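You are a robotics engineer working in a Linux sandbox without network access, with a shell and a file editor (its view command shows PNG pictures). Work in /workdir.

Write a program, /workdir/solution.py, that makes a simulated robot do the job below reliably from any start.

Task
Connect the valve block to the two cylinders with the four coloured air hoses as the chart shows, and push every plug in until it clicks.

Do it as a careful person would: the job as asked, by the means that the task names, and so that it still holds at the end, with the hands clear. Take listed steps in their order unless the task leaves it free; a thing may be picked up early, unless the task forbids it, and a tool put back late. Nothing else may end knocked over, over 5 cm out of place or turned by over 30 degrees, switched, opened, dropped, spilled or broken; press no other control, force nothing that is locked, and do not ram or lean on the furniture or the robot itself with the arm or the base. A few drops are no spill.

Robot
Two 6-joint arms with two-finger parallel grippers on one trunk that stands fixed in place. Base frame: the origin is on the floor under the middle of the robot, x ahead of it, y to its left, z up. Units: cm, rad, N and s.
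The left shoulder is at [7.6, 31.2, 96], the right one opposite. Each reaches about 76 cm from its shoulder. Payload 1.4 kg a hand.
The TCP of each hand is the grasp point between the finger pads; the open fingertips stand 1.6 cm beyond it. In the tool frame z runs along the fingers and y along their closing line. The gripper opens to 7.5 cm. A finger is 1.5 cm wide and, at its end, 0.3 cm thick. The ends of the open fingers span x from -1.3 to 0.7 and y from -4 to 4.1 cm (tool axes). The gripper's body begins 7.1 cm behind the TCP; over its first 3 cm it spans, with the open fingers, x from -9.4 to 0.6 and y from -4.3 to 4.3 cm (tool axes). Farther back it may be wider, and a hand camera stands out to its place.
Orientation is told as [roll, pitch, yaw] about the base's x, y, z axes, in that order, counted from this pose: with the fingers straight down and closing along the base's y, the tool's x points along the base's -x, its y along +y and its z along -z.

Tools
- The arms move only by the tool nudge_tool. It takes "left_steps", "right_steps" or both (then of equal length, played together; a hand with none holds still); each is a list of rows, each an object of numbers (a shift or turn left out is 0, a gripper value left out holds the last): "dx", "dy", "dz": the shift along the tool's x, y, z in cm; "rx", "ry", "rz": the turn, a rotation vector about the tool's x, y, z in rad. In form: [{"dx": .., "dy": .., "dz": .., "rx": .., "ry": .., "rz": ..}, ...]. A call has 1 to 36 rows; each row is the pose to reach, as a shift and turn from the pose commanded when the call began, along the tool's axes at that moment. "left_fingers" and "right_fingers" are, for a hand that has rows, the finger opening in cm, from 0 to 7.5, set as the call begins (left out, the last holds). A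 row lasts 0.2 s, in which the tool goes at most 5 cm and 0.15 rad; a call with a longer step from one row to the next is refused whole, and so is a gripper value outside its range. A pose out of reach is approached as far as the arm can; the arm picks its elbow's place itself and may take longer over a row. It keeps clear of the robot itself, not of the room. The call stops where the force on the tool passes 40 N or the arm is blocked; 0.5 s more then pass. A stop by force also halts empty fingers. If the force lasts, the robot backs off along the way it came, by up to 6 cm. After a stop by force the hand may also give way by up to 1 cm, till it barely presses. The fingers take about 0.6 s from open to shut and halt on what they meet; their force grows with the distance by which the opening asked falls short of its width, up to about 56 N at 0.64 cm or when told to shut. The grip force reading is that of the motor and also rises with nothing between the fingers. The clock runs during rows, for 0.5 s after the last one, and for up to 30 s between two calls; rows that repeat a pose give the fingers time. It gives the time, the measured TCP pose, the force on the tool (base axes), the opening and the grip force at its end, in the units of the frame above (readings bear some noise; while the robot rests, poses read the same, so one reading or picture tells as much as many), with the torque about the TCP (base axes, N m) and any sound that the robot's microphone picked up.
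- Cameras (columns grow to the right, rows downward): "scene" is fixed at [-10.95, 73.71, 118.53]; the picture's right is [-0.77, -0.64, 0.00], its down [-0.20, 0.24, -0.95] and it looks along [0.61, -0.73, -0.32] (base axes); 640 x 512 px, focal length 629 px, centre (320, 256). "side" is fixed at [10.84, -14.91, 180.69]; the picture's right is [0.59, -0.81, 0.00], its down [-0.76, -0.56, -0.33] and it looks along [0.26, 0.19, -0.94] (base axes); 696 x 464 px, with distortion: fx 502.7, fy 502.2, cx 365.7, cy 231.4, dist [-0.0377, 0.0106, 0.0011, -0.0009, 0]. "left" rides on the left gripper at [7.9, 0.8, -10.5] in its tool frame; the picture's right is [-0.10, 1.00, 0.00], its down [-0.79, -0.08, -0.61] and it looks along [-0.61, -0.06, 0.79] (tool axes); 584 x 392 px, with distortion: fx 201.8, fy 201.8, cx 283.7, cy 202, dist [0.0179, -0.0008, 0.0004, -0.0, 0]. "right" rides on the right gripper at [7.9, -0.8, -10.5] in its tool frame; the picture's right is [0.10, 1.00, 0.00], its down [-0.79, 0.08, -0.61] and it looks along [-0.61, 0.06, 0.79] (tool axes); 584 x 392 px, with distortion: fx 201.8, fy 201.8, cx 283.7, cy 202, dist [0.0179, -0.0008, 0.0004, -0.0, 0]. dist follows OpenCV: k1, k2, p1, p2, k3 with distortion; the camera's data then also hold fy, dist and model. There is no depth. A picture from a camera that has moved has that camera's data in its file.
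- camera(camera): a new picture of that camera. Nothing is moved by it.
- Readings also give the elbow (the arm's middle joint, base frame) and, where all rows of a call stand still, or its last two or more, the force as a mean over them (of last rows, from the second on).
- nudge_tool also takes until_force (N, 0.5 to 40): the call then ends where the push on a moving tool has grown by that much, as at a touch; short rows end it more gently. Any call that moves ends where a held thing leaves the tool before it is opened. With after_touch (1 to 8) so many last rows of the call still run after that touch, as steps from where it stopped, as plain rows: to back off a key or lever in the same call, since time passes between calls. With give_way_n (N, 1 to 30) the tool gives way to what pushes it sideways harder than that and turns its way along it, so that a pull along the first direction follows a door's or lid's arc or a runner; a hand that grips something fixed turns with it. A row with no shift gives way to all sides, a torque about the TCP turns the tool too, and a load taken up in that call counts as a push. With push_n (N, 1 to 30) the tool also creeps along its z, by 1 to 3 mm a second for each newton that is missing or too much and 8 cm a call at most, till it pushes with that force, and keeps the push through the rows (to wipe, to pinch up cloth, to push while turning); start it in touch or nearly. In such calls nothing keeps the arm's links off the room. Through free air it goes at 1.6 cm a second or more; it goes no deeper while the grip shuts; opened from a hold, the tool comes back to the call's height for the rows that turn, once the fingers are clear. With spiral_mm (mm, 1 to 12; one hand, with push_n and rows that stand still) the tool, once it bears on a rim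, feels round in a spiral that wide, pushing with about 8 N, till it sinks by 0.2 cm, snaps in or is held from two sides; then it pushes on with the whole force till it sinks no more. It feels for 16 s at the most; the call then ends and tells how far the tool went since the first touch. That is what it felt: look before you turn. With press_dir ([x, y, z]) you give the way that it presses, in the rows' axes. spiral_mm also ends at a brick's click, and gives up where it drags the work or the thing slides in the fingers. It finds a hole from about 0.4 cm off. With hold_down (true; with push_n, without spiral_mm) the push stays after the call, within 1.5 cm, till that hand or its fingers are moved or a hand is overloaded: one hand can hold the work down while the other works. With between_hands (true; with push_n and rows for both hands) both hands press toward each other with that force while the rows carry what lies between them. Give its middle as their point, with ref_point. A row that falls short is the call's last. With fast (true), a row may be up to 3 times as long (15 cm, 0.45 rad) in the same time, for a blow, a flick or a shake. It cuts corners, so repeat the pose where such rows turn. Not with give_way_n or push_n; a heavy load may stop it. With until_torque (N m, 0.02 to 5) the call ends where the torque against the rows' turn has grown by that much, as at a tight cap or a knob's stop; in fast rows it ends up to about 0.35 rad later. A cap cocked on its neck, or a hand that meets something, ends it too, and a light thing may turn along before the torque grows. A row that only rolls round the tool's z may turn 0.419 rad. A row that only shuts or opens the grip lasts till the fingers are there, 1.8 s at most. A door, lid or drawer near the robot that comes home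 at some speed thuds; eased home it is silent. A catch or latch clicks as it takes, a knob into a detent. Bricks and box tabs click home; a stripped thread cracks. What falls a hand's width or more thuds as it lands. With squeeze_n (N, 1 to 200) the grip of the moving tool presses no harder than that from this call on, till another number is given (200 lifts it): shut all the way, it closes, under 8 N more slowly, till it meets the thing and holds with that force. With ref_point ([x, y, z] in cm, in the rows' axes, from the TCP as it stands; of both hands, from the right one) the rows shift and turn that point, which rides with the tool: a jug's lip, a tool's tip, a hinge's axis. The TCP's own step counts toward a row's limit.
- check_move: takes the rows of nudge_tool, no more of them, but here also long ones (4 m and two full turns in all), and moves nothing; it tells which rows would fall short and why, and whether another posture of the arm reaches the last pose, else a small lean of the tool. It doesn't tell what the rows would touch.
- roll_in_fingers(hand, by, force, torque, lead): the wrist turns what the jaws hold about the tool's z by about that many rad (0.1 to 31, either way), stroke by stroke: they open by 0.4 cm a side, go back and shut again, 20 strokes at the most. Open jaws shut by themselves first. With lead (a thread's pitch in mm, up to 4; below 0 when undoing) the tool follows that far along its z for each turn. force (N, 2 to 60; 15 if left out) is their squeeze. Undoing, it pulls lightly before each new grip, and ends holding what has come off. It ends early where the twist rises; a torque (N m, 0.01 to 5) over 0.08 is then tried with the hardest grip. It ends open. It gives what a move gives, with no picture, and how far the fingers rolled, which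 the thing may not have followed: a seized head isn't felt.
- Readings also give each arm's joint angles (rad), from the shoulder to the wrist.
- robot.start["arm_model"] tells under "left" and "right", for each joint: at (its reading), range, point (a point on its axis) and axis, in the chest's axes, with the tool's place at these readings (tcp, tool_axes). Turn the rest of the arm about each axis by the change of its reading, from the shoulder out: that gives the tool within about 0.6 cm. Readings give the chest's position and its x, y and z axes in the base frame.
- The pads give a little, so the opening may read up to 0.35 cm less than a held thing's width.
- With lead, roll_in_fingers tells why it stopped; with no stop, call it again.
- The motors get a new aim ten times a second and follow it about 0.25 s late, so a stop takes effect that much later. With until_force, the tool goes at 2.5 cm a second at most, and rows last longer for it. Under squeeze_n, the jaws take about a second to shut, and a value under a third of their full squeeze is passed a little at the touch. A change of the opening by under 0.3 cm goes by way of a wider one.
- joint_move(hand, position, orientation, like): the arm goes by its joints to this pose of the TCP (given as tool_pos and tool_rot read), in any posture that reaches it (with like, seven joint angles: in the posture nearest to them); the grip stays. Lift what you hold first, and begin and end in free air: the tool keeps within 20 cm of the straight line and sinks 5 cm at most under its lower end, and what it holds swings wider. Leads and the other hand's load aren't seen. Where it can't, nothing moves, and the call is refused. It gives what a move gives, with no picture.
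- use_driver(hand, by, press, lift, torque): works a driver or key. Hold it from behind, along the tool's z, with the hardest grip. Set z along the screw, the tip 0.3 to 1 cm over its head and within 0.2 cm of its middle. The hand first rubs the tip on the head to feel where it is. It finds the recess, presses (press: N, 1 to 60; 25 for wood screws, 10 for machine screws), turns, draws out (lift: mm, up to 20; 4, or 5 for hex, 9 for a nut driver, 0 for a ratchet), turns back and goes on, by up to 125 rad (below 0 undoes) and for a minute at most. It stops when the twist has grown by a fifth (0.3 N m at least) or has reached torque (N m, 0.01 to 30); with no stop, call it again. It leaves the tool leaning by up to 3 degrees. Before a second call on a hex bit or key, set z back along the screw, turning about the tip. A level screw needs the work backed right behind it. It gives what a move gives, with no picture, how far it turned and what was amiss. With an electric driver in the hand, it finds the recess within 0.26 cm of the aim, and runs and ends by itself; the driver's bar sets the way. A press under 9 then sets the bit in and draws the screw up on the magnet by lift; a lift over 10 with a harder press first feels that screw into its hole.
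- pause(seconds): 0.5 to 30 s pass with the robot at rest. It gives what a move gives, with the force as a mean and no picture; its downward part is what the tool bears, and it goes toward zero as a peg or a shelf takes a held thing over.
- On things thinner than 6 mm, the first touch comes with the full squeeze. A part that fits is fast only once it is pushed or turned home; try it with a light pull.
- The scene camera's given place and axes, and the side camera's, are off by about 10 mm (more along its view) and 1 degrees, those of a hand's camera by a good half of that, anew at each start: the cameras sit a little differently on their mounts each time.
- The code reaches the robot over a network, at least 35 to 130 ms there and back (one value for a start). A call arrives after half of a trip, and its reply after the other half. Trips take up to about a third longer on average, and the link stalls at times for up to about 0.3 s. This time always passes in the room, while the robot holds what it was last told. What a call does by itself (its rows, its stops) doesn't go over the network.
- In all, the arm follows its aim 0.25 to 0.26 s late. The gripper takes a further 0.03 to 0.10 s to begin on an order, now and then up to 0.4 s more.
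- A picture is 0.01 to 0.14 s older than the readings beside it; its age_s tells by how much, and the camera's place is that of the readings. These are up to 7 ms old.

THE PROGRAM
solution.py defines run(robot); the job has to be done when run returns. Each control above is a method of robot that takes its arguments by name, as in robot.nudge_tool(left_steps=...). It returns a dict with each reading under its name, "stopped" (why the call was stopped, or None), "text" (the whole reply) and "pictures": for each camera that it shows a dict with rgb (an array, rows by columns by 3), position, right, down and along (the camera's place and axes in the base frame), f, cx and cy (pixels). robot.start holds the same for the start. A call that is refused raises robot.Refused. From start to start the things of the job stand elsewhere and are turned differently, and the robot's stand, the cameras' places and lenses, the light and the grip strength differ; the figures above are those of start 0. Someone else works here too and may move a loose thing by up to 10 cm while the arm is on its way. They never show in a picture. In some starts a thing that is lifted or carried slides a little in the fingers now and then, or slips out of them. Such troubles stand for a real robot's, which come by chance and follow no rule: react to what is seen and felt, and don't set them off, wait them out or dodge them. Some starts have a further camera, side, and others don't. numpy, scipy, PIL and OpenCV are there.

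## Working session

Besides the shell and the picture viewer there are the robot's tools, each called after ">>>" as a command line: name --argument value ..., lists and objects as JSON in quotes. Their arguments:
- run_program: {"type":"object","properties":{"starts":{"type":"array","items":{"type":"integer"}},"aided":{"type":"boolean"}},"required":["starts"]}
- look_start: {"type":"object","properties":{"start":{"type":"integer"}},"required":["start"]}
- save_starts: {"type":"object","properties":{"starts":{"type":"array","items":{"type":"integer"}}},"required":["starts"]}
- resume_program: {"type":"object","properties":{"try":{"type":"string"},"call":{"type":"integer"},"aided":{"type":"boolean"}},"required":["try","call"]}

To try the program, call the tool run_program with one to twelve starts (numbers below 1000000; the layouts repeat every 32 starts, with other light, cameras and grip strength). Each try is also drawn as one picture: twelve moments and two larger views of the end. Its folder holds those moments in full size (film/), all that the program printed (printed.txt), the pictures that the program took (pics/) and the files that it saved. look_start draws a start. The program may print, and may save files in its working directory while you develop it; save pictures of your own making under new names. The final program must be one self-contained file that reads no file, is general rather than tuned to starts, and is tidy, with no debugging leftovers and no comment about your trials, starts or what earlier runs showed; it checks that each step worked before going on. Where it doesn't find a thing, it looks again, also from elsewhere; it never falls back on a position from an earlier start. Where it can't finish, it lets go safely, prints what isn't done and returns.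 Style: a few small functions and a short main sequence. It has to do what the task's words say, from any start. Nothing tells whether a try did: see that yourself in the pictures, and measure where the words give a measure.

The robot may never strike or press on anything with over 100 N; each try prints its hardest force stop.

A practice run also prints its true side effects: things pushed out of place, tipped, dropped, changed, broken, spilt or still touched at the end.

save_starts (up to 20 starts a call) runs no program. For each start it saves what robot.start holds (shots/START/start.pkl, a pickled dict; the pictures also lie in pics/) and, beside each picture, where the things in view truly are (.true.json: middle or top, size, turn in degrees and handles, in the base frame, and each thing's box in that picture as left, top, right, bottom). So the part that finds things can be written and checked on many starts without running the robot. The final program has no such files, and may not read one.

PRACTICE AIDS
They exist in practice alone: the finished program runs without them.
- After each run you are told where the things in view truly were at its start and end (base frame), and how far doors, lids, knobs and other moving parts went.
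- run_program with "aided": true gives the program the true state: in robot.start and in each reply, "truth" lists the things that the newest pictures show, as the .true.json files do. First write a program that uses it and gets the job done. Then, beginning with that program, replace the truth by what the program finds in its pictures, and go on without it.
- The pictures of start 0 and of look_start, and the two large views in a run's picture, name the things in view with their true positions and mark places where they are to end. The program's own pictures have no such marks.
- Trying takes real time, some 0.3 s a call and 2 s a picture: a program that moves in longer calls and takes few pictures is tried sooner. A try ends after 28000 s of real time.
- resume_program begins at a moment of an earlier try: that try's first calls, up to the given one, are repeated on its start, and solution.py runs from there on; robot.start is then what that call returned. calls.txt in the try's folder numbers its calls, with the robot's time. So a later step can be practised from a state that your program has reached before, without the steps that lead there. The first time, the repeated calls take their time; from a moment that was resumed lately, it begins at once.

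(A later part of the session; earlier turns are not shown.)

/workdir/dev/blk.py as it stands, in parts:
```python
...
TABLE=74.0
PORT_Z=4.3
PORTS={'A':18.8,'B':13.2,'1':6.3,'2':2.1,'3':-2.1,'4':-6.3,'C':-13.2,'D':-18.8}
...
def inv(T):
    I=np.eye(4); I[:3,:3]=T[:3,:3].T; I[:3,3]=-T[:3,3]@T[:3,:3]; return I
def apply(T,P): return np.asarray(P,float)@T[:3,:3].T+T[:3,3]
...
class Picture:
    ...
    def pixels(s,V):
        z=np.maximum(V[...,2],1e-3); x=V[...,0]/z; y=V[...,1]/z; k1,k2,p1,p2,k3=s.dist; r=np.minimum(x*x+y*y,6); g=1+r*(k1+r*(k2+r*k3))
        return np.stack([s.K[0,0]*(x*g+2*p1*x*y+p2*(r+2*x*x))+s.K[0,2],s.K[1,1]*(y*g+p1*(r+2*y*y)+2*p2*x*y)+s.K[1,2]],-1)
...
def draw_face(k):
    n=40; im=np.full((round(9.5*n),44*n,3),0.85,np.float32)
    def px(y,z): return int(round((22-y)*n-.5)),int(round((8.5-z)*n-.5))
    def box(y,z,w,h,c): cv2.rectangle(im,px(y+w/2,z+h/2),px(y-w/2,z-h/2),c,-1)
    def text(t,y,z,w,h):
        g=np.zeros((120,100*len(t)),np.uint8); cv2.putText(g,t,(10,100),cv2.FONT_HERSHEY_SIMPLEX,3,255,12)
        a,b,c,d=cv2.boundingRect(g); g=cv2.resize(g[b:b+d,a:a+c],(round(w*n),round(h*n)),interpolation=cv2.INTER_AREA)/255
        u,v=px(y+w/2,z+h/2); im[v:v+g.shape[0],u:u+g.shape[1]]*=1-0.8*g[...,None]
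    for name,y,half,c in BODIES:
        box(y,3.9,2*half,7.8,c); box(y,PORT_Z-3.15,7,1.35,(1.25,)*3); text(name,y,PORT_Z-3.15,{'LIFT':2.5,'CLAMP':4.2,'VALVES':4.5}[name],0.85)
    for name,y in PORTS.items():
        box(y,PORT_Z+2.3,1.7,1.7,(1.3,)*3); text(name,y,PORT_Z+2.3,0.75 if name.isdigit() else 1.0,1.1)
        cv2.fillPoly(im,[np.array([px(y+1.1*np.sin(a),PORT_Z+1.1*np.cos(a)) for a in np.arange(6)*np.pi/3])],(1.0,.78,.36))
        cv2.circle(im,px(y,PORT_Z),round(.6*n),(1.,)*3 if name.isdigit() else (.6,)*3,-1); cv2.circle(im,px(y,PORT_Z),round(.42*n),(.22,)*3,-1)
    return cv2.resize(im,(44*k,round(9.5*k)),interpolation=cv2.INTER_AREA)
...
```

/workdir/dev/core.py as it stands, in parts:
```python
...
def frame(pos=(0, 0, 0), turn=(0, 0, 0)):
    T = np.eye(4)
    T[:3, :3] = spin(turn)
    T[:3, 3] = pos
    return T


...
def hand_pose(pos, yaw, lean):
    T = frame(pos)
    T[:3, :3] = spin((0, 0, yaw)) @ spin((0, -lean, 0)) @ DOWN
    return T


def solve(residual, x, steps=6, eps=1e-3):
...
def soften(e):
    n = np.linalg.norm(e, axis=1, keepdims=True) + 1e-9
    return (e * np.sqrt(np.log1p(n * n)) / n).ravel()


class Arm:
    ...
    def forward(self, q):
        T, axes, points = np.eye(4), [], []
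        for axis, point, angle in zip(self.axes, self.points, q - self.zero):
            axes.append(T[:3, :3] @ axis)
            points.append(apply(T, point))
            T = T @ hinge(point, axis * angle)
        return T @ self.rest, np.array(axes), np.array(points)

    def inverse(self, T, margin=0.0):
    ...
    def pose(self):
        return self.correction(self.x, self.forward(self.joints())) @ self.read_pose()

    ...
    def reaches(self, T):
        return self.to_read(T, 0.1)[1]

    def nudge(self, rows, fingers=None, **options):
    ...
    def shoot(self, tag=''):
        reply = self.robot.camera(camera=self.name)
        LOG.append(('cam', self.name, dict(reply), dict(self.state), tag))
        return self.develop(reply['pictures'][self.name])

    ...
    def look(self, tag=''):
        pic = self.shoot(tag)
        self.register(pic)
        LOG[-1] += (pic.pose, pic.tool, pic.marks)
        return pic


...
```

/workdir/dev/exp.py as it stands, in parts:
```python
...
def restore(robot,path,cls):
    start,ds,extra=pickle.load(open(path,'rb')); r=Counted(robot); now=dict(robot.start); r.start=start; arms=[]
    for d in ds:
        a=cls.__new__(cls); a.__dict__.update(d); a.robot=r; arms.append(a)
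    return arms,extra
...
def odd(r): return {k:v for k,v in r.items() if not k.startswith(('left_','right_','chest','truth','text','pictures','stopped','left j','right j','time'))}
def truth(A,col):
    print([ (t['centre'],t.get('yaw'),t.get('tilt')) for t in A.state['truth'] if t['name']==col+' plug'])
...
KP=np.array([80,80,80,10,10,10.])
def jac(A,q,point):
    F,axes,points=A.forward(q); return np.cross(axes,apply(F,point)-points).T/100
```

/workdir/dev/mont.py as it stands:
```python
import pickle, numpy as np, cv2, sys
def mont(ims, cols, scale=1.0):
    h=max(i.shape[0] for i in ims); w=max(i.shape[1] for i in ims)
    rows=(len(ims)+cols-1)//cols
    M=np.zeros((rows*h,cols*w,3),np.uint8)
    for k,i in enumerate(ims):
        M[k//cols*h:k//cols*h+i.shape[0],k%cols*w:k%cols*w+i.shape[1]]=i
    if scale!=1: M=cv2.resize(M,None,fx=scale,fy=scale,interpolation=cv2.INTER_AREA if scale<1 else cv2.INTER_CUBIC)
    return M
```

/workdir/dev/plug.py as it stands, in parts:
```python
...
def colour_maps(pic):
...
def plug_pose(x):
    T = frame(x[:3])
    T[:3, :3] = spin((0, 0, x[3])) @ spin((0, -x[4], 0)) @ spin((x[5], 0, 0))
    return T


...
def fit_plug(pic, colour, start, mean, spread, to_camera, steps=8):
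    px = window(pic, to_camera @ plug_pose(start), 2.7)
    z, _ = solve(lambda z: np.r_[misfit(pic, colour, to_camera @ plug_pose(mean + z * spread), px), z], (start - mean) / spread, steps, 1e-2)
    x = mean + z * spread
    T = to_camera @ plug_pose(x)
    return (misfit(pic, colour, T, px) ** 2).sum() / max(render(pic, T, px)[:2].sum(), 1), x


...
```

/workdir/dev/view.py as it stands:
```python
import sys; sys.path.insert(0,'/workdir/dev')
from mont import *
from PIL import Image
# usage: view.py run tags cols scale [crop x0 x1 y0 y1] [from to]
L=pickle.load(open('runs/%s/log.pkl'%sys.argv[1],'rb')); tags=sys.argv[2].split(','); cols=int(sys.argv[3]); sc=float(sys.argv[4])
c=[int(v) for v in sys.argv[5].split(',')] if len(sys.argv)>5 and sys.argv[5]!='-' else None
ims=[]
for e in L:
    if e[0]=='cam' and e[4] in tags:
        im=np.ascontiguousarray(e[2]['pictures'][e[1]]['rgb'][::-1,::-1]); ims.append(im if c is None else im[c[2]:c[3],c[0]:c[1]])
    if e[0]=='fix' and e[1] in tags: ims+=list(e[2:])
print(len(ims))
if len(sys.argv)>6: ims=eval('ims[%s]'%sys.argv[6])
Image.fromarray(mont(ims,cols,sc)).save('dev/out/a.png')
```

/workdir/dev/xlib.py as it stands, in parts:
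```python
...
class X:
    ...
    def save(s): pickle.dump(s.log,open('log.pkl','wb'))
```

>>> resume_program --try "014_start10" --call 54 --aided true

```text
start 10: the program ran to its end; ended at 68 s after 4 calls; force stops 0; side effects: al yellow hose b is still touched; picture: runs/015_start10/film.png
truly, at the start (base frame, cm): red air hose middle [42.2, -37.1, 74.4]; red plug middle [54.2, -39.8, 74.9], turned -27.0 degrees; red plug middle [51.3, -45.3, 74.9], turned -27.0 degrees; yellow air hose middle [31.7, 22.8, 74.4]; yellow plug middle [43.2, 27.1, 74.9], turned 8.0 degrees; yellow plug middle [43.9, 20.9, 74.9], turned 7.0 degrees; blue air hose middle [42.3, -27.4, 74.4]; blue plug middle [54.5, -27.7, 74.9], turned -17.0 degrees; blue plug middle [52.9, -33.7, 74.9], turned -14.0 degrees; green air hose middle [38.5, 42.1, 74.4]; green plug middle [50.2, 38.5, 74.9], turned -32.0 degrees; green plug middle [47.0, 33.2, 74.9], turned -30.0 degrees
truly, at the end (base frame, cm): red air hose middle [42.2, -37.1, 74.4]; red plug middle [54.2, -39.8, 74.9], turned -27.0 degrees; red plug middle [51.3, -45.3, 74.9], turned -27.0 degrees; yellow air hose middle [32.5, 2.5, 75.9]; yellow plug middle [37.2, 15.6, 74.9], turned -37.0 degrees; yellow plug middle [46.6, 0.2, 78.7], turned 164.0 degrees; blue air hose middle [42.3, -27.4, 74.4]; blue plug middle [54.5, -27.7, 74.9], turned -17.0 degrees; blue plug middle [52.9, -33.7, 74.9], turned -14.0 degrees; green air hose middle [38.5, 42.1, 74.4]; green plug middle [50.2, 38.5, 74.9], turned -32.0 degrees; green plug middle [47.0, 33.2, 74.9], turned -30.0 degrees; air line chart middle [75.9, 0.4, 87.3], turned -79.0 degrees
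1.5 10 [1.33 0.41 0.42] [ 0.   -0.01  0.01] [-10.    2.2  -2.2] None {} 64.0 [-0.04 -0.02 -0.04 -0.18  0.07 -0.  ]
1.5 20 [1.34 0.25 0.12] [ 0.04  0.08 -0.01] [-0.9 -0.6 -1.5] stopped in row 10 (left hand): the arm was blocked; the commanded pose is now the measured one {'stops so far': 1} 67.2 [-0.05 -0.09  0.07 -0.54  0.21  0.01]
time: 67.2
left_tool_pos: [45.57, -0.31, 80.11]
left_tool_rot: [0.032, -0.534, -0.129]
left_force: [-0.9, -0.6, -1.5]
left_ft_torque: [0.05, -0.24, 0.09]
left_grip_width: 1.89
left_grasp_force: 59.9
left_joint angles: [0.714, 0.777, 0.0, 1.506, 0.417, 1.883, 0.524]
left_elbow: [21.54, 16.57, 114.92]
([46.6, 0.2, 78.7], 83)
```

```bash
cd /workdir; python3 - <<'E'
import pickle
L=pickle.load(open('runs/015_start10/log.pkl','rb'))
for e in L:
    if e[0]=='nudge': print(e[2]['text'][-450:].replace('\n',' | '),'\n')
E
python3 - <<'E'
import sys; sys.path.insert(0,'/workdir/dev')
from mont import *
from PIL import Image
ims=[]
for r,sl in (('013',slice(0,7,2)),('015',slice(0,1))):
    L=pickle.load(open('/workdir/runs/%s_start10/log.pkl'%r,'rb'))
    ims+=[np.ascontiguousarray(e[2]['pictures'][e[1]]['rgb'][::-1,::-1][130:200,270:350]) for e in L if e[0]=='cam' and e[4]=='sideview'][sl]
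Image.fromarray(mont(ims,3,6)).save('/workdir/dev/out/a.png')
E
```

```text
75, -16.37, 81.89] | right_tool_rot: [0.061, -0.628, 1.22] | right_force: [-0.9, -0.2, 0.4] | right_ft_torque: [-0.03, -0.02, -0.02] | right_grip_width: 7.52 | right_grasp_force: 0.0 | right_joint angles: [0.225, 0.365, 0.0, 2.121, 0.337, 1.018, -0.923] | right_elbow: [17.14, -27.4, 120.52] | left joints allow a turn about the tool's z of: [2.618, -1.396] | chest position: [-0.02, -0.01, 96.02] | chest axes: [[1.0, 0.0, 0.0001], [0.0, 1.0, 0.0], [-0.0001, 0.0, 1.0]] 

ue: [-0.02, 0.01, 0.02] | right_grip_width: 7.52 | right_grasp_force: 0.0 | right_joint angles: [0.225, 0.365, 0.0, 2.121, 0.337, 1.019, -0.923] | right_elbow: [17.32, -27.66, 120.66] | left joints allow a turn about the tool's z of: [2.618, -1.571] | chest position: [0.0, -0.01, 96.02] | chest axes: [[1.0, 0.0, 0.0], [0.0, 1.0, 0.0], [0.0, 0.0, 1.0]] | stops so far: 1 | stopped in row 10 (left hand): the arm was blocked; the commanded pose is now the measured one 

0.627, 1.22] | right_force: [-0.7, 0.6, 0.0] | right_mean force: [0.05, 0.4, 0.33] | right_ft_torque: [-0.02, -0.02, 0.01] | right_grip_width: 7.52 | right_grasp_force: 0.1 | right_joint angles: [0.225, 0.365, 0.0, 2.121, 0.337, 1.019, -0.923] | right_elbow: [17.32, -27.66, 120.66] | left joints allow a turn about the tool's z of: [2.618, -1.571] | chest position: [-0.01, -0.01, 96.02] | chest axes: [[1.0, 0.0, 0.0], [0.0, 1.0, 0.0], [0.0, 0.0, 1.0]] | stops so far: 1 
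```

View /workdir/dev/out/a.png

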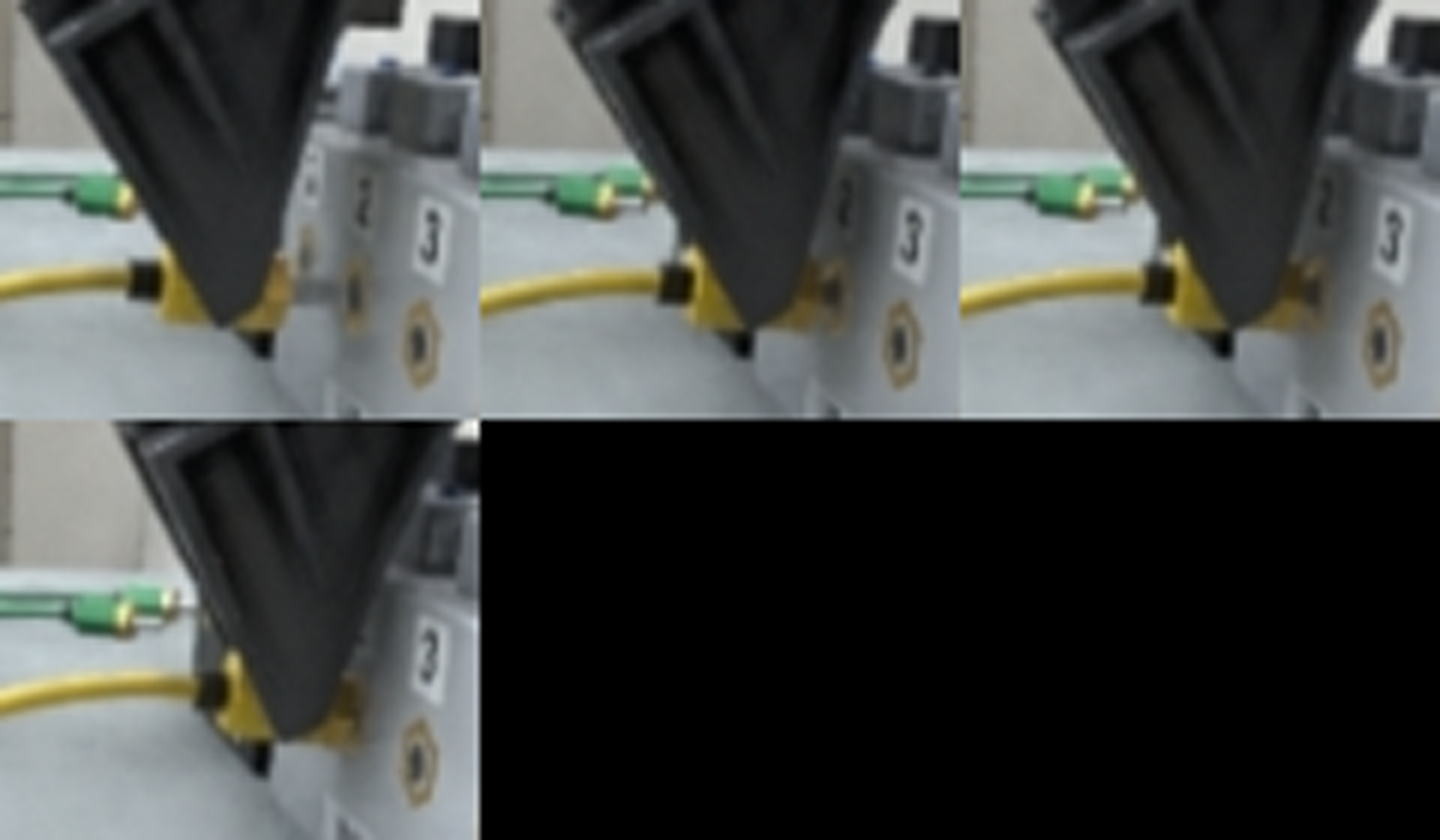

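```bash
cd /workdir; cat > solution.py <<'E'
import sys; sys.path.insert(0,'/workdir/dev')
from exp import *
def run(robot):
    (A,B),(H,aim,T0,d,tip)=restore(robot,'/workdir/runs/014_start10/ck_in.pkl',Arm)
    y=PORTS['2']; P=frame((0,y,PORT_Z))
    tipat=lambda: apply(inv(P)@A.pose()@H,(3.4,0,0))
    def tr():
        B.look('sideview'); return [(t['centre'],t['tilt']) for t in A.nudge([np.zeros(6)])['truth'] if t['name']=='yellow plug'][1]
    def push(adv,fs,**o):
        nonlocal aim
        q=A.inverse(frame(d*adv)@T0)[0]; Ts=[A.forward(q+jac(A,q,tip).T@(f*d)/KP)[0] for f in fs]
        r=A.nudge([gap(aim,T) for T in Ts],**o); aim=Ts[-1]; print(adv,max(fs),tipat(),gap(P,A.pose()@H)[3:],A.get('force'),r['stopped'],odd(r),r['time']); return r
    try:
        for top in (13,16,19,22,25,28,31):
            up=list(np.linspace(5,top,7)); r=push(1.5,up+[top]*2+up[::-1]); print(tr())
            if r['stopped']: break
    finally:
        pickle.dump(LOG,open('log.pkl','wb'))
E
```

```text
(no output)
```

>>> resume_program --try "014_start10" --call 54 --aided true

```text
start 10: the program ran to its end; ended at 96 s after 21 calls; force stops 0; side effects: al yellow hose b is still touched; picture: runs/016_start10/film.png
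truly, at the start (base frame, cm): red air hose middle [42.2, -37.1, 74.4]; red plug middle [54.2, -39.8, 74.9], turned -27.0 degrees; red plug middle [51.3, -45.3, 74.9], turned -27.0 degrees; yellow air hose middle [31.7, 22.8, 74.4]; yellow plug middle [43.2, 27.1, 74.9], turned 8.0 degrees; yellow plug middle [43.9, 20.9, 74.9], turned 7.0 degrees; blue air hose middle [42.3, -27.4, 74.4]; blue plug middle [54.5, -27.7, 74.9], turned -17.0 degrees; blue plug middle [52.9, -33.7, 74.9], turned -14.0 degrees; green air hose middle [38.5, 42.1, 74.4]; green plug middle [50.2, 38.5, 74.9], turned -32.0 degrees; green plug middle [47.0, 33.2, 74.9], turned -30.0 degrees
truly, at the end (base frame, cm): red air hose middle [42.2, -37.1, 74.4]; red plug middle [54.2, -39.8, 74.9], turned -27.0 degrees; red plug middle [51.3, -45.3, 74.9], turned -27.0 degrees; yellow air hose middle [32.7, 2.4, 75.7]; yellow plug middle [37.2, 15.5, 74.9], turned -23.0 degrees; yellow plug middle [46.9, 0.1, 78.6], turned -137.0 degrees; blue air hose middle [42.3, -27.4, 74.4]; blue plug middle [54.5, -27.7, 74.9], turned -17.0 degrees; blue plug middle [52.9, -33.7, 74.9], turned -14.0 degrees; green air hose middle [38.5, 42.1, 74.4]; green plug middle [50.2, 38.5, 74.9], turned -32.0 degrees; green plug middle [47.0, 33.2, 74.9], turned -30.0 degrees; air line chart middle [75.9, 0.4, 87.3], turned -79.0 degrees
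1.5 13.0 [1.28 0.3  0.36] [ 0.   -0.01  0.01] [-2.7 -1.6 -0.6] None {} 66.2
([46.4, 0.2, 78.6], 88)
1.5 16.0 [1.33 0.32 0.32] [-0.   -0.01  0.01] [-3.4  0.1 -3.7] None {} 71.2
([46.5, 0.2, 78.6], 88)
1.5 19.0 [1.7  0.3  0.29] [-0.   -0.02  0.02] [-4.4  0.7 -2.4] None {'heard': 'snap'} 76.1
([46.9, 0.1, 78.5], 89)
1.5 22.0 [1.71 0.28 0.37] [-0.01 -0.02  0.02] [-0.9 -1.7 -4.3] None {} 81.0
([46.9, 0.1, 78.5], 89)
1.5 25.0 [1.69 0.23 0.34] [-0.01 -0.02  0.02] [ 0.4 -1.8 -1.2] None {} 85.9
([46.9, 0.1, 78.5], 89)
1.5 28.0 [1.68 0.28 0.3 ] [-0.01 -0.02  0.02] [-0.8 -0.7  0.2] None {} 90.8
([46.9, 0.1, 78.5], 89)
1.5 31.0 [1.53 0.29 0.19] [-0.03  0.    0.02] [-0.9  0.4 -2.5] stopped in row 10 (left hand): the arm was blocked; the commanded pose is now the measured one {'stops so far': 1} 94.5
([46.9, 0.1, 78.6], 88)
```

```bash
cd /workdir
sed -i 's/^PORT_Z=4.3/PORT_Z=4.5/; s/box(y,3.9,2\*half,7.8,c)/box(y,4.0,2*half,8.0,c)/' dev/blk.py
cat > dev/edge.py <<'E'
from plug import *
G=dict(flat=0.9,nut=0.8,boot=0.47,L=1.2,N=0.6,B=0.8)
def plug_edges(g=G):
    corners=np.array([(0,np.cos(a),np.sin(a)) for a in np.arange(7)*np.pi/3])/0.866
    lines=[]; X=np.array([1.,0,0]); L=g['L']
    for a,b in zip(corners,corners[1:]):
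        lines+=[(x*X+r*a,x*X+r*b) for x,r in ((-L,g['flat']),(L,g['flat']),(L+g['N'],g['nut']))]+[(-L*X+g['flat']*a,L*X+g['flat']*a)]
    P=[a+(b-a)*t for a,b in lines for t in (0.2,0.4,0.6,0.8)]; D=[b-a for a,b in lines for t in range(4)]
    for a in np.arange(20)*np.pi/10:
        P.append((-L,g['boot']*np.cos(a),g['boot']*np.sin(a))); D.append((0,-np.sin(a),np.cos(a)))
    return np.array(P),np.array(D)
def inside_plug(P,g=G):
    x,y,z=np.moveaxis(abs(P),-1,0); x=P[...,0]; flat=np.maximum(z,0.866*y+0.5*z); r=np.hypot(y,z); L=g['L']
    return np.where(x>L,(x<L+g['N'])&(flat<g['nut']),np.where(x>-L,flat<g['flat'],r<np.where(x>-L-g['B'],g['boot'],0.45)))
def find_edges(pic,T,reach,g=G):
    P,D=plug_edges(g); view=inv(T)[:3,3]-P; view/=np.linalg.norm(view,axis=1,keepdims=True)
    seen=~inside_plug(P+np.array([0.05,0.2,0.4,0.7,1,1.5,2,3])[:,None,None]*view,g).any(0)
    P,D=P[seen],D[seen]
    uv=pic.pixels(apply(T,P)); n=(pic.pixels(apply(T,P+0.05*D))-uv)[:,::-1]*[1,-1]; n/=np.linalg.norm(n,axis=1,keepdims=True)+1e-9
    s=np.arange(-reach-0.5,reach+0.6,0.25); at=(uv[:,None]+s[:,None]*n[:,None]).astype(np.float32)
    t=n[:,None,::-1]*[1,-1]
    prof=sum(cv2.remap(pic.rgb,*np.moveaxis((at+k*t).astype(np.float32),-1,0),cv2.INTER_CUBIC) for k in (-1,0,1))/3
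    slope=np.linalg.norm(prof[:,4:]-prof[:,:-4],axis=2); k=slope.argmax(1); top=slope.max(1)
    w=np.clip(slope-0.7*top[:,None],0,None)*(abs(np.arange(slope.shape[1])-k[:,None])<5)
    off=(w*s[2:-2]).sum(1)/(w.sum(1)+1e-9)
    ok=(k>0)&(k<slope.shape[1]-1)&(top>0.03)
    return P[ok],(uv+off[:,None]*n)[ok],n[ok],np.minimum(top[ok]/0.15,1),seen.sum()
def fit_edges(pic,x,mean,spread,to,g=G,reaches=(3,2,1.5,1.5)):
    for reach in reaches:
        P,uv,n,w,N=find_edges(pic,to@plug_pose(x),reach,g); sc=0.2*reach
        def res(z):
            e=((pic.pixels(apply(to@plug_pose(mean+z*spread),P))-uv)*n).sum(1)/sc
            return np.r_[w*soften(e[:,None]),z]
        z,J=solve(res,(x-mean)/spread,5); x=mean+z*spread
    e=((pic.pixels(apply(to@plug_pose(x),P))-uv)*n).sum(1)
    return (w*np.exp(-(e/0.5)**2)).sum()/N,x,(P,uv,e,w)
E
cat > dev/t11.py <<'E'
import sys; sys.path.insert(0,'/workdir/dev')
from edge import *
from mont import *
from PIL import Image
np.set_printoptions(precision=2,suppress=True,linewidth=200)
ims=[]
for run,lean in (('007',.55),('008',.55),('009',.55),('010',.62),('013',.62)):
  L=pickle.load(open('runs/%s_start10/log.pkl'%run,'rb')); k0=0
  for e in L:
    if e[0]=='cam' and e[4] in('held',):
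        pic=Picture(e[2]['pictures']['left']); pic.pose,pic.tool=e[5],e[6]; colour_maps(pic)
        to=inv(pic.pose)@pic.tool@inv(hand_pose((0,0,0),0,lean)); m=np.array([0.5,0,-0.7,0,0,0])
        er,x=fit_plug(pic,'yellow',m,m,np.array([.7,.15,.5,.01,.01,.1]),to,12)
        sc,x,(P,uv,ee,w)=fit_edges(pic,x,np.r_[x[:3],0,0,0],np.array([.7,.15,.5,.03,.1,.1]),to)
        W=pic.pose@to@plug_pose(x); tr=[t for t in e[2]['truth'] if t['name']=='yellow plug'][-1]
        print(run,round(sc,2),x[:3],np.degrees(x[3:]),'| est-true',apply(W,(0.7,0,0))-(0,2.1,4.3)-(np.array(tr['centre'])-(48.0,0.13,78.52)),'pitch',np.degrees(np.arcsin(W[2,0])).round(1),tr['tilt']-90,e[7])
        T=to@plug_pose(x); c=pic.pixels(T[:3,3]).astype(int); k=8
        im=cv2.resize(e[2]['pictures']['left']['rgb'][c[1]-30:c[1]+30,c[0]-30:c[0]+30],None,fx=k,fy=k,interpolation=cv2.INTER_CUBIC)
        for p,q,ww in zip(pic.pixels(apply(T,P)),uv,w):
            cv2.circle(im,tuple(((p-c+30.5)*k-.5).astype(int).tolist()),2,(255,0,0),-1); cv2.circle(im,tuple(((q-c+30.5)*k-.5).astype(int).tolist()),3,(0,int(255*ww),255),1)
        k0+=1
        if k0==3 or run=='013': ims+=[im[::-1,::-1]]
Image.fromarray(mont(ims[:6],3)).save('dev/out/a.png')
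E
python3 dev/t11.py
```

```text
007 0.52 [ 0.87  0.01 -0.76] [1.12 5.04 1.43] | est-true [0.39 0.   0.07] pitch 5.6 0 19
007 0.56 [ 0.9  -0.05 -0.87] [-1.25  0.9  -0.09] | est-true [ 0.37 -0.03 -0.13] pitch -1.6 -3 19
007 0.55 [ 0.82  0.   -0.73] [0.39 5.31 2.07] | est-true [0.28 0.08 0.05] pitch 1.0 -5 20
007 0.52 [ 0.83 -0.01 -0.76] [-0.11  4.34  1.73] | est-true [ 0.36  0.07 -0.02] pitch -0.1 -5 20
007 0.55 [ 0.84 -0.05 -0.86] [-1.21  0.5  -0.23] | est-true [ 0.24 -0.03 -0.18] pitch -15.3 -16 19
008 0.47 [-0.45 -0.03 -0.66] [0.95 2.17 0.54] | est-true [-0.03  0.12  0.07] pitch 2.7 0 8
008 0.52 [-0.38 -0.03 -0.66] [0.58 3.88 0.55] | est-true [0.26 0.04 0.06] pitch 4.3 0 19
008 0.5 [-0.62 -0.02 -0.65] [ 0.5  -0.76  0.64] | est-true [0.03 0.   0.03] pitch -2.3 -2 20
008 0.52 [-0.52 -0.04 -0.71] [-0.   -1.12 -0.14] | est-true [ 0.15  0.01 -0.02] pitch -2.1 -1 19
008 0.52 [-0.46 -0.02 -0.66] [0.89 2.25 0.82] | est-true [0.21 0.06 0.04] pitch 1.3 -1 19
008 0.51 [-0.51 -0.04 -0.71] [-0.02 -0.77 -0.18] | est-true [ 0.13 -0.   -0.08] pitch -3.3 -3 18
008 0.49 [-0.44 -0.02 -0.67] [0.64 2.14 0.76] | est-true [0.22 0.07 0.02] pitch -1.4 -4 20
008 0.53 [-0.35 -0.03 -0.8 ] [ 0.57 -1.23 -0.56] | est-true [ 0.13 -0.05 -0.17] pitch -24.5 -23 15
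009 0.48 [-0.31 -0.04 -0.62] [ 2.29  0.87 -0.09] | est-true [-0.15  0.13  0.1 ] pitch 1.6 0 8
009 0.54 [-0.25 -0.03 -0.58] [ 1.76  3.99 -0.11] | est-true [0.27 0.02 0.11] pitch 4.6 0 19
009 0.55 [-0.3  -0.05 -0.71] [ 0.8  -2.27 -1.01] | est-true [ 0.22 -0.04 -0.13] pitch -2.7 -1 10
009 0.56 [-0.3  -0.05 -0.71] [ 1.01 -2.31 -1.21] | est-true [ 0.19 -0.03 -0.13] pitch -3.5 -2 11
009 0.48 [-0.34 -0.02 -0.59] [1.72 1.71 0.09] | est-true [0.11 0.07 0.02] pitch 1.5 -1 16
009 0.51 [-0.26 -0.02 -0.62] [1.5  1.99 0.21] | est-true [0.16 0.06 0.02] pitch 1.3 -1 16
010 0.53 [ 0.44 -0.05 -0.59] [-0.48  4.49 -0.97] | est-true [-0.11  0.12  0.19] pitch 4.8 0 10
010 0.56 [ 0.6  -0.03 -0.69] [ 0.57  2.85 -0.08] | est-true [ 0.46 -0.05  0.06] pitch 3.2 0 19
010 0.51 [ 0.59 -0.03 -0.71] [-0.07  2.34  0.76] | est-true [0.39 0.05 0.03] pitch 1.4 -1 18
010 0.55 [ 0.59 -0.01 -0.66] [0.99 3.79 0.05] | est-true [0.34 0.06 0.08] pitch 3.0 -1 19
010 0.56 [ 0.59 -0.01 -0.66] [0.94 3.94 0.27] | est-true [ 0.33  0.01 -0.  ] pitch 2.4 -2 19
013 0.58 [ 0.51 -0.01 -0.65] [ 0.42  3.51 -0.11] | est-true [0.27 0.01 0.04] pitch 1.3 -3 20
```

View /workdir/dev/out/a.png

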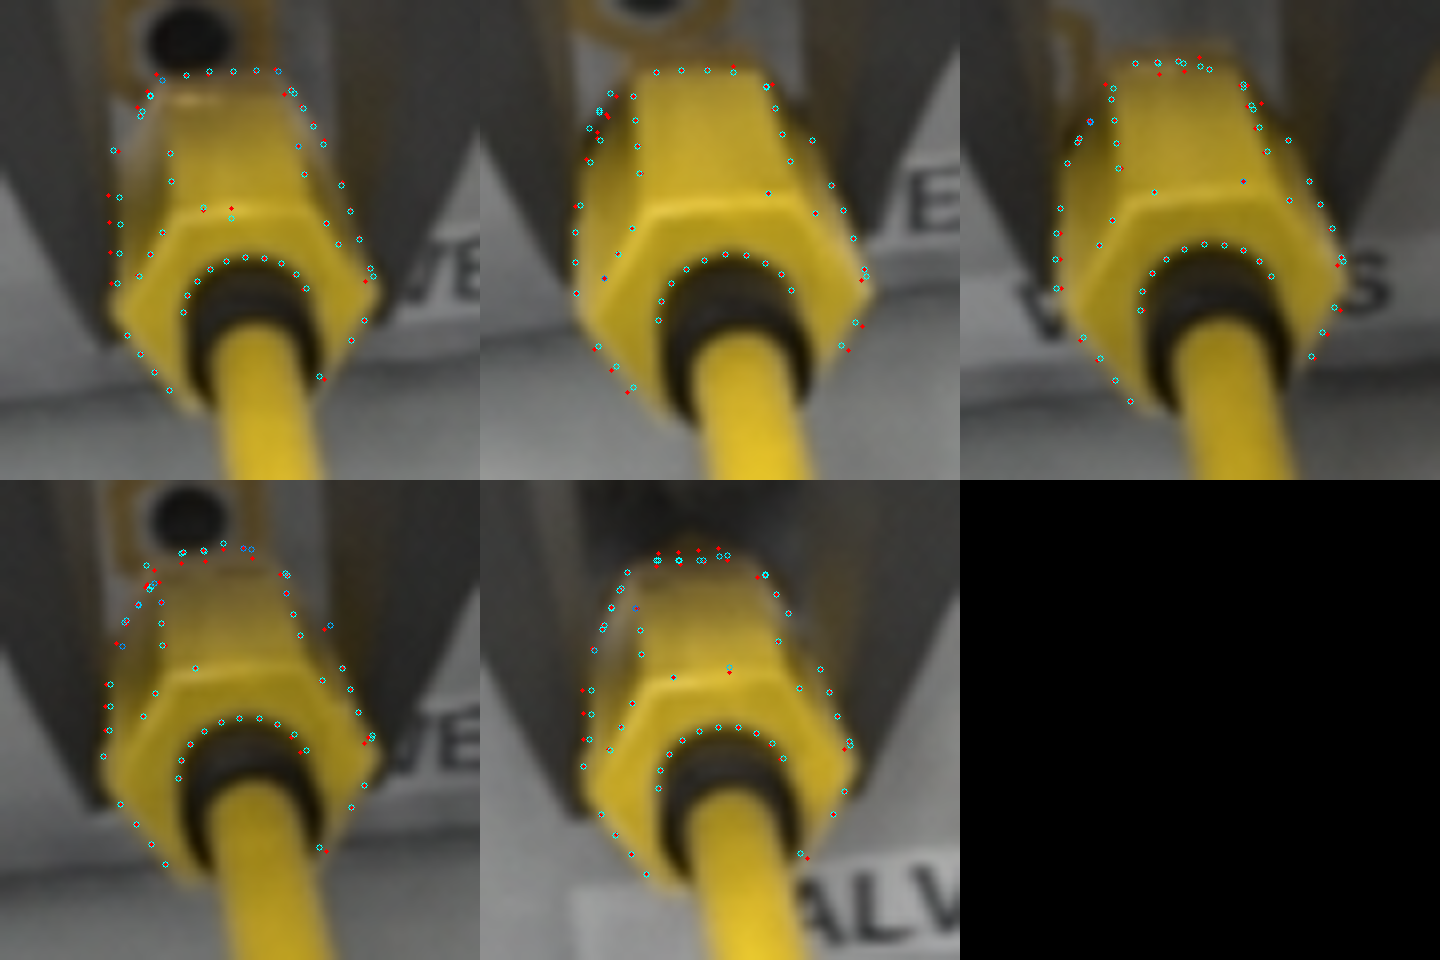

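```bash
cd /workdir; sed -i 's/G=dict(flat=0.9,nut=0.8,boot=0.47,L=1.2,N=0.6,B=0.8)/G=dict(flat=0.885,nut=0.8,boot=0.465,L=1.2,N=0.6,B=0.8)/; s/for x,r in ((-L,g\[.flat.\]),(L,g\[.flat.\]),(L+g\[.N.\],g\[.nut.\]))\]/for x,r in ((-L,g["flat"]),)]/' dev/edge.py; grep -n "lines+=" dev/edge.py; sed -i 's/np.array(\[.7,.15,.5,.03,.1,.1\]),to)/np.array([.7,.15,.5,.008,.008,.1]),to)/; s/^        print(run,round(sc,2)/        print(run,round(sc,2)/' dev/t11.py; python3 dev/t11.py
```

```text
7:        lines+=[(x*X+r*a,x*X+r*b) for x,r in ((-L,g["flat"]),)]+[(-L*X+g['flat']*a,L*X+g['flat']*a)]
007 0.61 [ 0.77 -0.03 -0.82] [-0.34  0.02  0.28] | est-true [ 0.3  -0.05 -0.05] pitch 0.6 0 19
007 0.62 [ 0.72 -0.02 -0.8 ] [-0.23  0.02  0.36] | est-true [ 0.19  0.01 -0.05] pitch -2.5 -3 19
007 0.64 [ 0.67 -0.02 -0.78] [-0.17 -0.01  0.41] | est-true [ 0.13  0.06 -0.05] pitch -4.3 -5 20
007 0.64 [ 0.65 -0.02 -0.77] [-0.17 -0.02  0.4 ] | est-true [ 0.18  0.06 -0.07] pitch -4.4 -5 20
007 0.68 [ 0.68 -0.02 -0.78] [-0.19  0.04  0.04] | est-true [ 0.11  0.01 -0.06] pitch -15.7 -16 19
008 0.55 [-0.72 -0.02 -0.57] [0.33 0.1  0.48] | est-true [-0.29  0.1   0.14] pitch 0.7 0 8
008 0.56 [-0.69 -0.02 -0.58] [0.33 0.16 0.59] | est-true [-0.05  0.04  0.09] pitch 0.5 0 19
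008 0.61 [-0.72 -0.02 -0.57] [0.28 0.13 0.47] | est-true [-0.07  0.01  0.13] pitch -1.5 -2 20
008 0.63 [-0.68 -0.02 -0.58] [0.27 0.22 0.27] | est-true [-0.    0.03  0.12] pitch -0.8 -1 19
008 0.66 [-0.66 -0.02 -0.59] [0.25 0.21 0.33] | est-true [0.01 0.05 0.08] pitch -0.7 -1 19
008 0.59 [-0.73 -0.02 -0.56] [0.22 0.16 0.25] | est-true [-0.09  0.03  0.09] pitch -2.3 -3 18
008 0.6 [-0.65 -0.02 -0.6 ] [0.19 0.22 0.2 ] | est-true [0.01 0.07 0.09] pitch -3.3 -4 20
008 0.64 [-0.56 -0.03 -0.64] [0.08 0.22 0.49] | est-true [ 0.   -0.05  0.08] pitch -23.1 -23 15
009 0.53 [-0.41 -0.06 -0.59] [ 0.74  0.11 -0.31] | est-true [-0.24  0.09  0.12] pitch 0.8 0 8
009 0.56 [-0.44 -0.05 -0.57] [ 0.61  0.14 -0.95] | est-true [ 0.07 -0.01  0.08] pitch 0.7 0 19
009 0.62 [-0.44 -0.04 -0.57] [ 0.49  0.1  -1.11] | est-true [ 0.08 -0.02  0.04] pitch -0.3 -1 10
009 0.62 [-0.43 -0.04 -0.57] [ 0.53  0.13 -1.2 ] | est-true [ 0.07 -0.01  0.04] pitch -1.0 -2 11
009 0.58 [-0.47 -0.04 -0.56] [ 0.37  0.15 -0.65] | est-true [-0.01  0.04  0.04] pitch -0.0 -1 16
009 0.62 [-0.42 -0.04 -0.58] [ 0.4   0.16 -0.4 ] | est-true [0.   0.03 0.05] pitch -0.5 -1 16
010 0.61 [ 0.36 -0.03 -0.66] [ 0.25  0.01 -0.47] | est-true [-0.2   0.15  0.07] pitch 0.4 0 10
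010 0.62 [ 0.41 -0.04 -0.67] [-0.    0.06 -0.71] | est-true [ 0.26 -0.06  0.05] pitch 0.4 0 19
010 0.64 [ 0.32 -0.03 -0.65] [-0.07 -0.06 -0.28] | est-true [0.12 0.06 0.06] pitch -1.0 -1 18
010 0.61 [ 0.44 -0.03 -0.68] [ 0.02 -0.02 -1.05] | est-true [0.19 0.03 0.01] pitch -0.8 -1 19
010 0.61 [ 0.47 -0.03 -0.7 ] [-0.05  0.05 -0.9 ] | est-true [ 0.22 -0.02 -0.09] pitch -1.5 -2 19
013 0.64 [ 0.42 -0.02 -0.69] [-0.26  0.   -1.42] | est-true [ 0.18 -0.01 -0.04] pitch -2.2 -3 20
```

```bash
cd /workdir
cat > dev/t12.py <<'E'
import json,numpy as np,cv2,glob
from mont import mont
from PIL import Image
C={'red':(220,0,0),'yellow':(200,170,0),'green':(0,160,60),'blue':(0,60,220)}
ims=[];k=3.0
for s in range(32):
    im=np.full((int(70*k),int(130*k),3),255,np.uint8); px=lambda p:(int((65-p[1])*k),int((88-p[0])*k)); seen=set()
    for f in glob.glob(f'/workdir/shots/{s}/pics/*.true.json'):
        for t in json.load(open(f))['things']:
            key=(t['name'],tuple(t['centre']))
            if key in seen: continue
            seen.add(key); c=C.get(t['name'].split()[0])
            if 'hose' in t['name'] and c: cv2.polylines(im,[np.array([px(p) for p in (t['corners'] if np.hypot(*np.subtract(t['corners'][0],t['corners'][-1])[:2])<8 and t['corners'][0][2]>74.6 else t['corners'])])],True,c,1)
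            elif 'plug' in t['name']:
                d=np.array([np.cos(np.radians(t['yaw'])),np.sin(np.radians(t['yaw'])),0])*2; cv2.line(im,px(t['centre']-d),px(t['centre']+d),c,5)
            elif 'chart' in t['name']:
                a=np.radians(t['yaw']); d=np.array([np.cos(a),np.sin(a),0])*21; cv2.line(im,px(t['centre']-d),px(t['centre']+d),(0,0,0),2)
    cv2.line(im,px((47.5,60)),px((47.5,-60)),(180,180,180),1); cv2.line(im,px((20,0)),px((80,0)),(180,180,180),1)
    cv2.putText(im,str(s),(5,20),0,0.7,(0,0,0),2); cv2.rectangle(im,(0,0),im.shape[1::-1],(0,0,0),1); ims.append(im)
Image.fromarray(mont(ims,4)).save('/workdir/dev/out/a.png')
E
cd dev; python3 t12.py
```

```text
(no output)
```

View /workdir/dev/out/a.png

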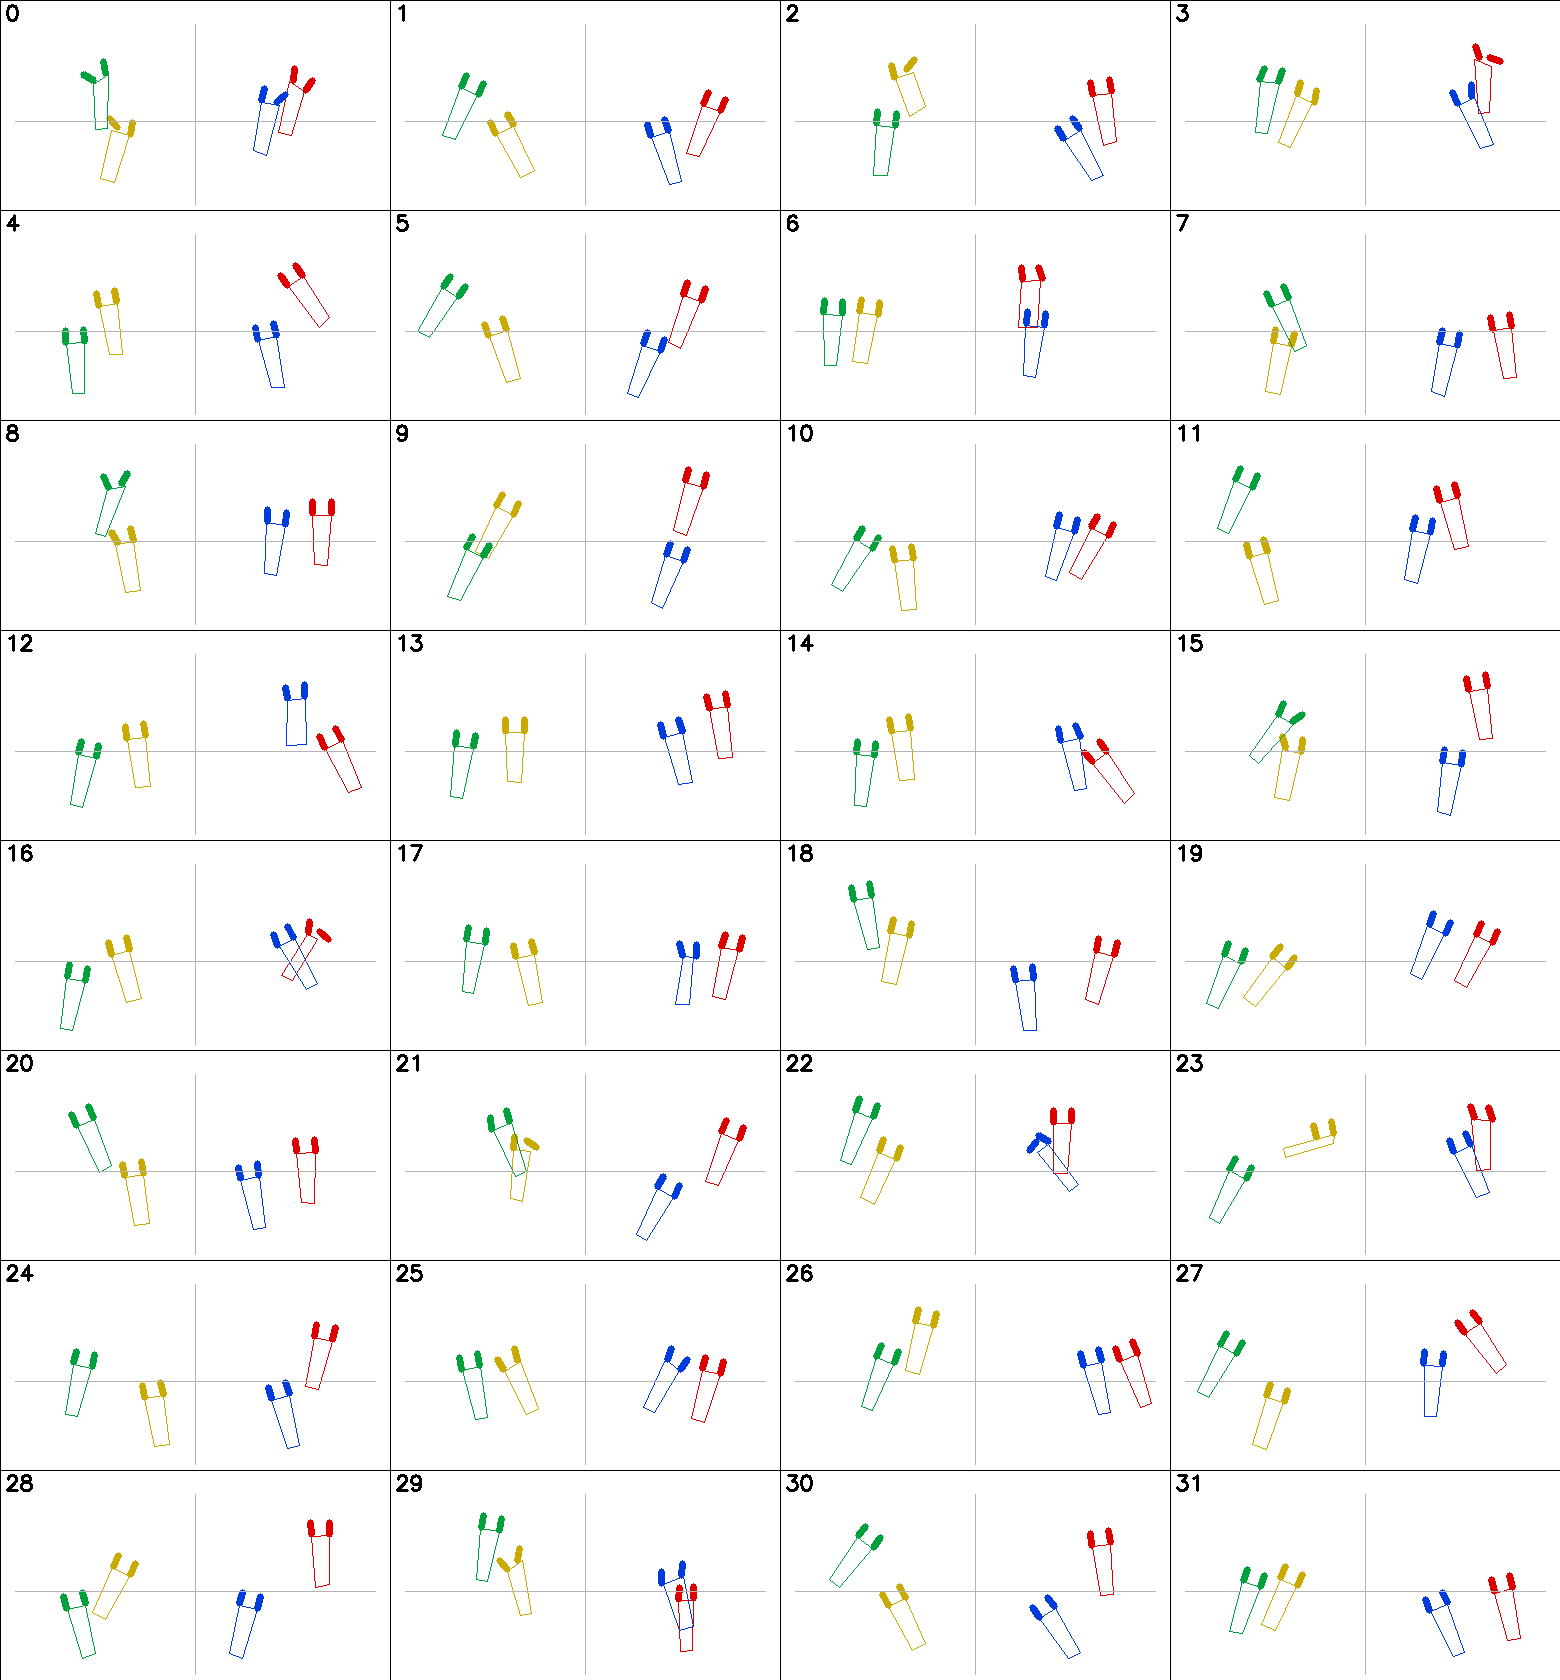

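```bash
cd /workdir; cat > solution.py <<'E'
import sys; sys.path.insert(0,'/workdir/dev')
from exp import *
def run(robot):
    (A,B),H=restore(robot,'/workdir/runs/010_start10/ck_aligned.pkl',Arm)
    def snap():
        B.shoot('b'); A.nudge([np.zeros(6)]); truth(A,'yellow')
    try:
        B.go(hand_pose((-10,-25,20),1.0,0.6),hand_pose((-13,-28,22),1.4,0.75))
        for p,lean in (((-12,5,15),.62),((-12,8,25),.7),((-10,8,33),.9),((-8,8,42),1.1),((-8,2,42),1.1),((-10,0,33),.9),((-16,0,25),.7),((-16,6,15),.6),((-6,8,6),.6)):
            T=hand_pose(p,0,lean); print(p,A.reaches(T)); A.go(T,step=2); snap()
    finally:
        pickle.dump(LOG,open('log.pkl','wb'))
E
```

```text
(no output)
```

>>> resume_program --try "010_start10" --call 50 --aided true

```text
start 10: the program ran to its end; ended at 86 s after 28 calls; force stops 0; side effects: al yellow hose b is still touched; picture: runs/017_start10/film.png
truly, at the start (base frame, cm): red air hose middle [42.2, -37.1, 74.4]; red plug middle [54.2, -39.8, 74.9], turned -27.0 degrees; red plug middle [51.3, -45.3, 74.9], turned -27.0 degrees; yellow air hose middle [31.7, 22.8, 74.4]; yellow plug middle [43.2, 27.1, 74.9], turned 8.0 degrees; yellow plug middle [43.9, 20.9, 74.9], turned 7.0 degrees; blue air hose middle [42.3, -27.4, 74.4]; blue plug middle [54.5, -27.7, 74.9], turned -17.0 degrees; blue plug middle [52.9, -33.7, 74.9], turned -14.0 degrees; green air hose middle [38.5, 42.1, 74.4]; green plug middle [50.2, 38.5, 74.9], turned -32.0 degrees; green plug middle [47.0, 33.2, 74.9], turned -30.0 degrees
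truly, at the end (base frame, cm): red air hose middle [42.2, -37.1, 74.4]; red plug middle [54.2, -39.8, 74.9], turned -27.0 degrees; red plug middle [51.3, -45.3, 74.9], turned -27.0 degrees; yellow air hose middle [30.8, 8.0, 76.1]; yellow plug middle [42.5, 10.4, 75.0], turned -94.0 degrees; yellow plug middle [42.6, 6.0, 79.7], turned -168.0 degrees; blue air hose middle [42.3, -27.4, 74.4]; blue plug middle [54.5, -27.7, 74.9], turned -17.0 degrees; blue plug middle [52.9, -33.7, 74.9], turned -14.0 degrees; green air hose middle [38.5, 42.1, 74.4]; green plug middle [50.2, 38.5, 74.9], turned -32.0 degrees; green plug middle [47.0, 33.2, 74.9], turned -30.0 degrees; air line chart middle [75.9, 0.4, 87.3], turned -79.0 degrees
(-12, 5, 15) True
[([36.7, 16.3, 75.0], -63.0, 87), ([37.1, 3.4, 88.0], -178.0, 89)]
(-12, 8, 25) True
[([33.5, 14.6, 75.7], -80.0, 57), ([36.4, 5.9, 98.4], 2.0, 94)]
(-10, 8, 33) True
[([30.0, 11.3, 76.5], -62.0, 28), ([38.8, 6.1, 106.7], -2.0, 105)]
(-8, 8, 42) True
[([32.7, 8.5, 79.1], -30.0, 11), ([40.6, 6.2, 116.0], 0.0, 117)]
(-8, 2, 42) True
[([32.1, 1.8, 79.6], -28.0, 9), ([40.8, 0.1, 116.6], -1.0, 117)]
(-10, 0, 33) True
[([30.1, 2.7, 76.5], -62.0, 28), ([38.7, -1.9, 106.8], 0.0, 106)]
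(-16, 0, 25) True
[([29.3, 3.4, 75.9], -97.0, 51), ([32.8, -1.9, 98.3], 4.0, 94)]
(-16, 6, 15) True
[([29.2, 3.1, 75.9], -128.0, 52), ([32.8, 3.8, 88.5], -165.0, 89)]
(-6, 8, 6) True
[([42.5, 10.4, 75.0], -94.0, 90), ([42.6, 6.0, 79.7], -168.0, 88)]
```

```bash
cd /workdir; python3 dev/view.py 017_start10 b 3 1.0 30,554,0,392
```

```text
9
```

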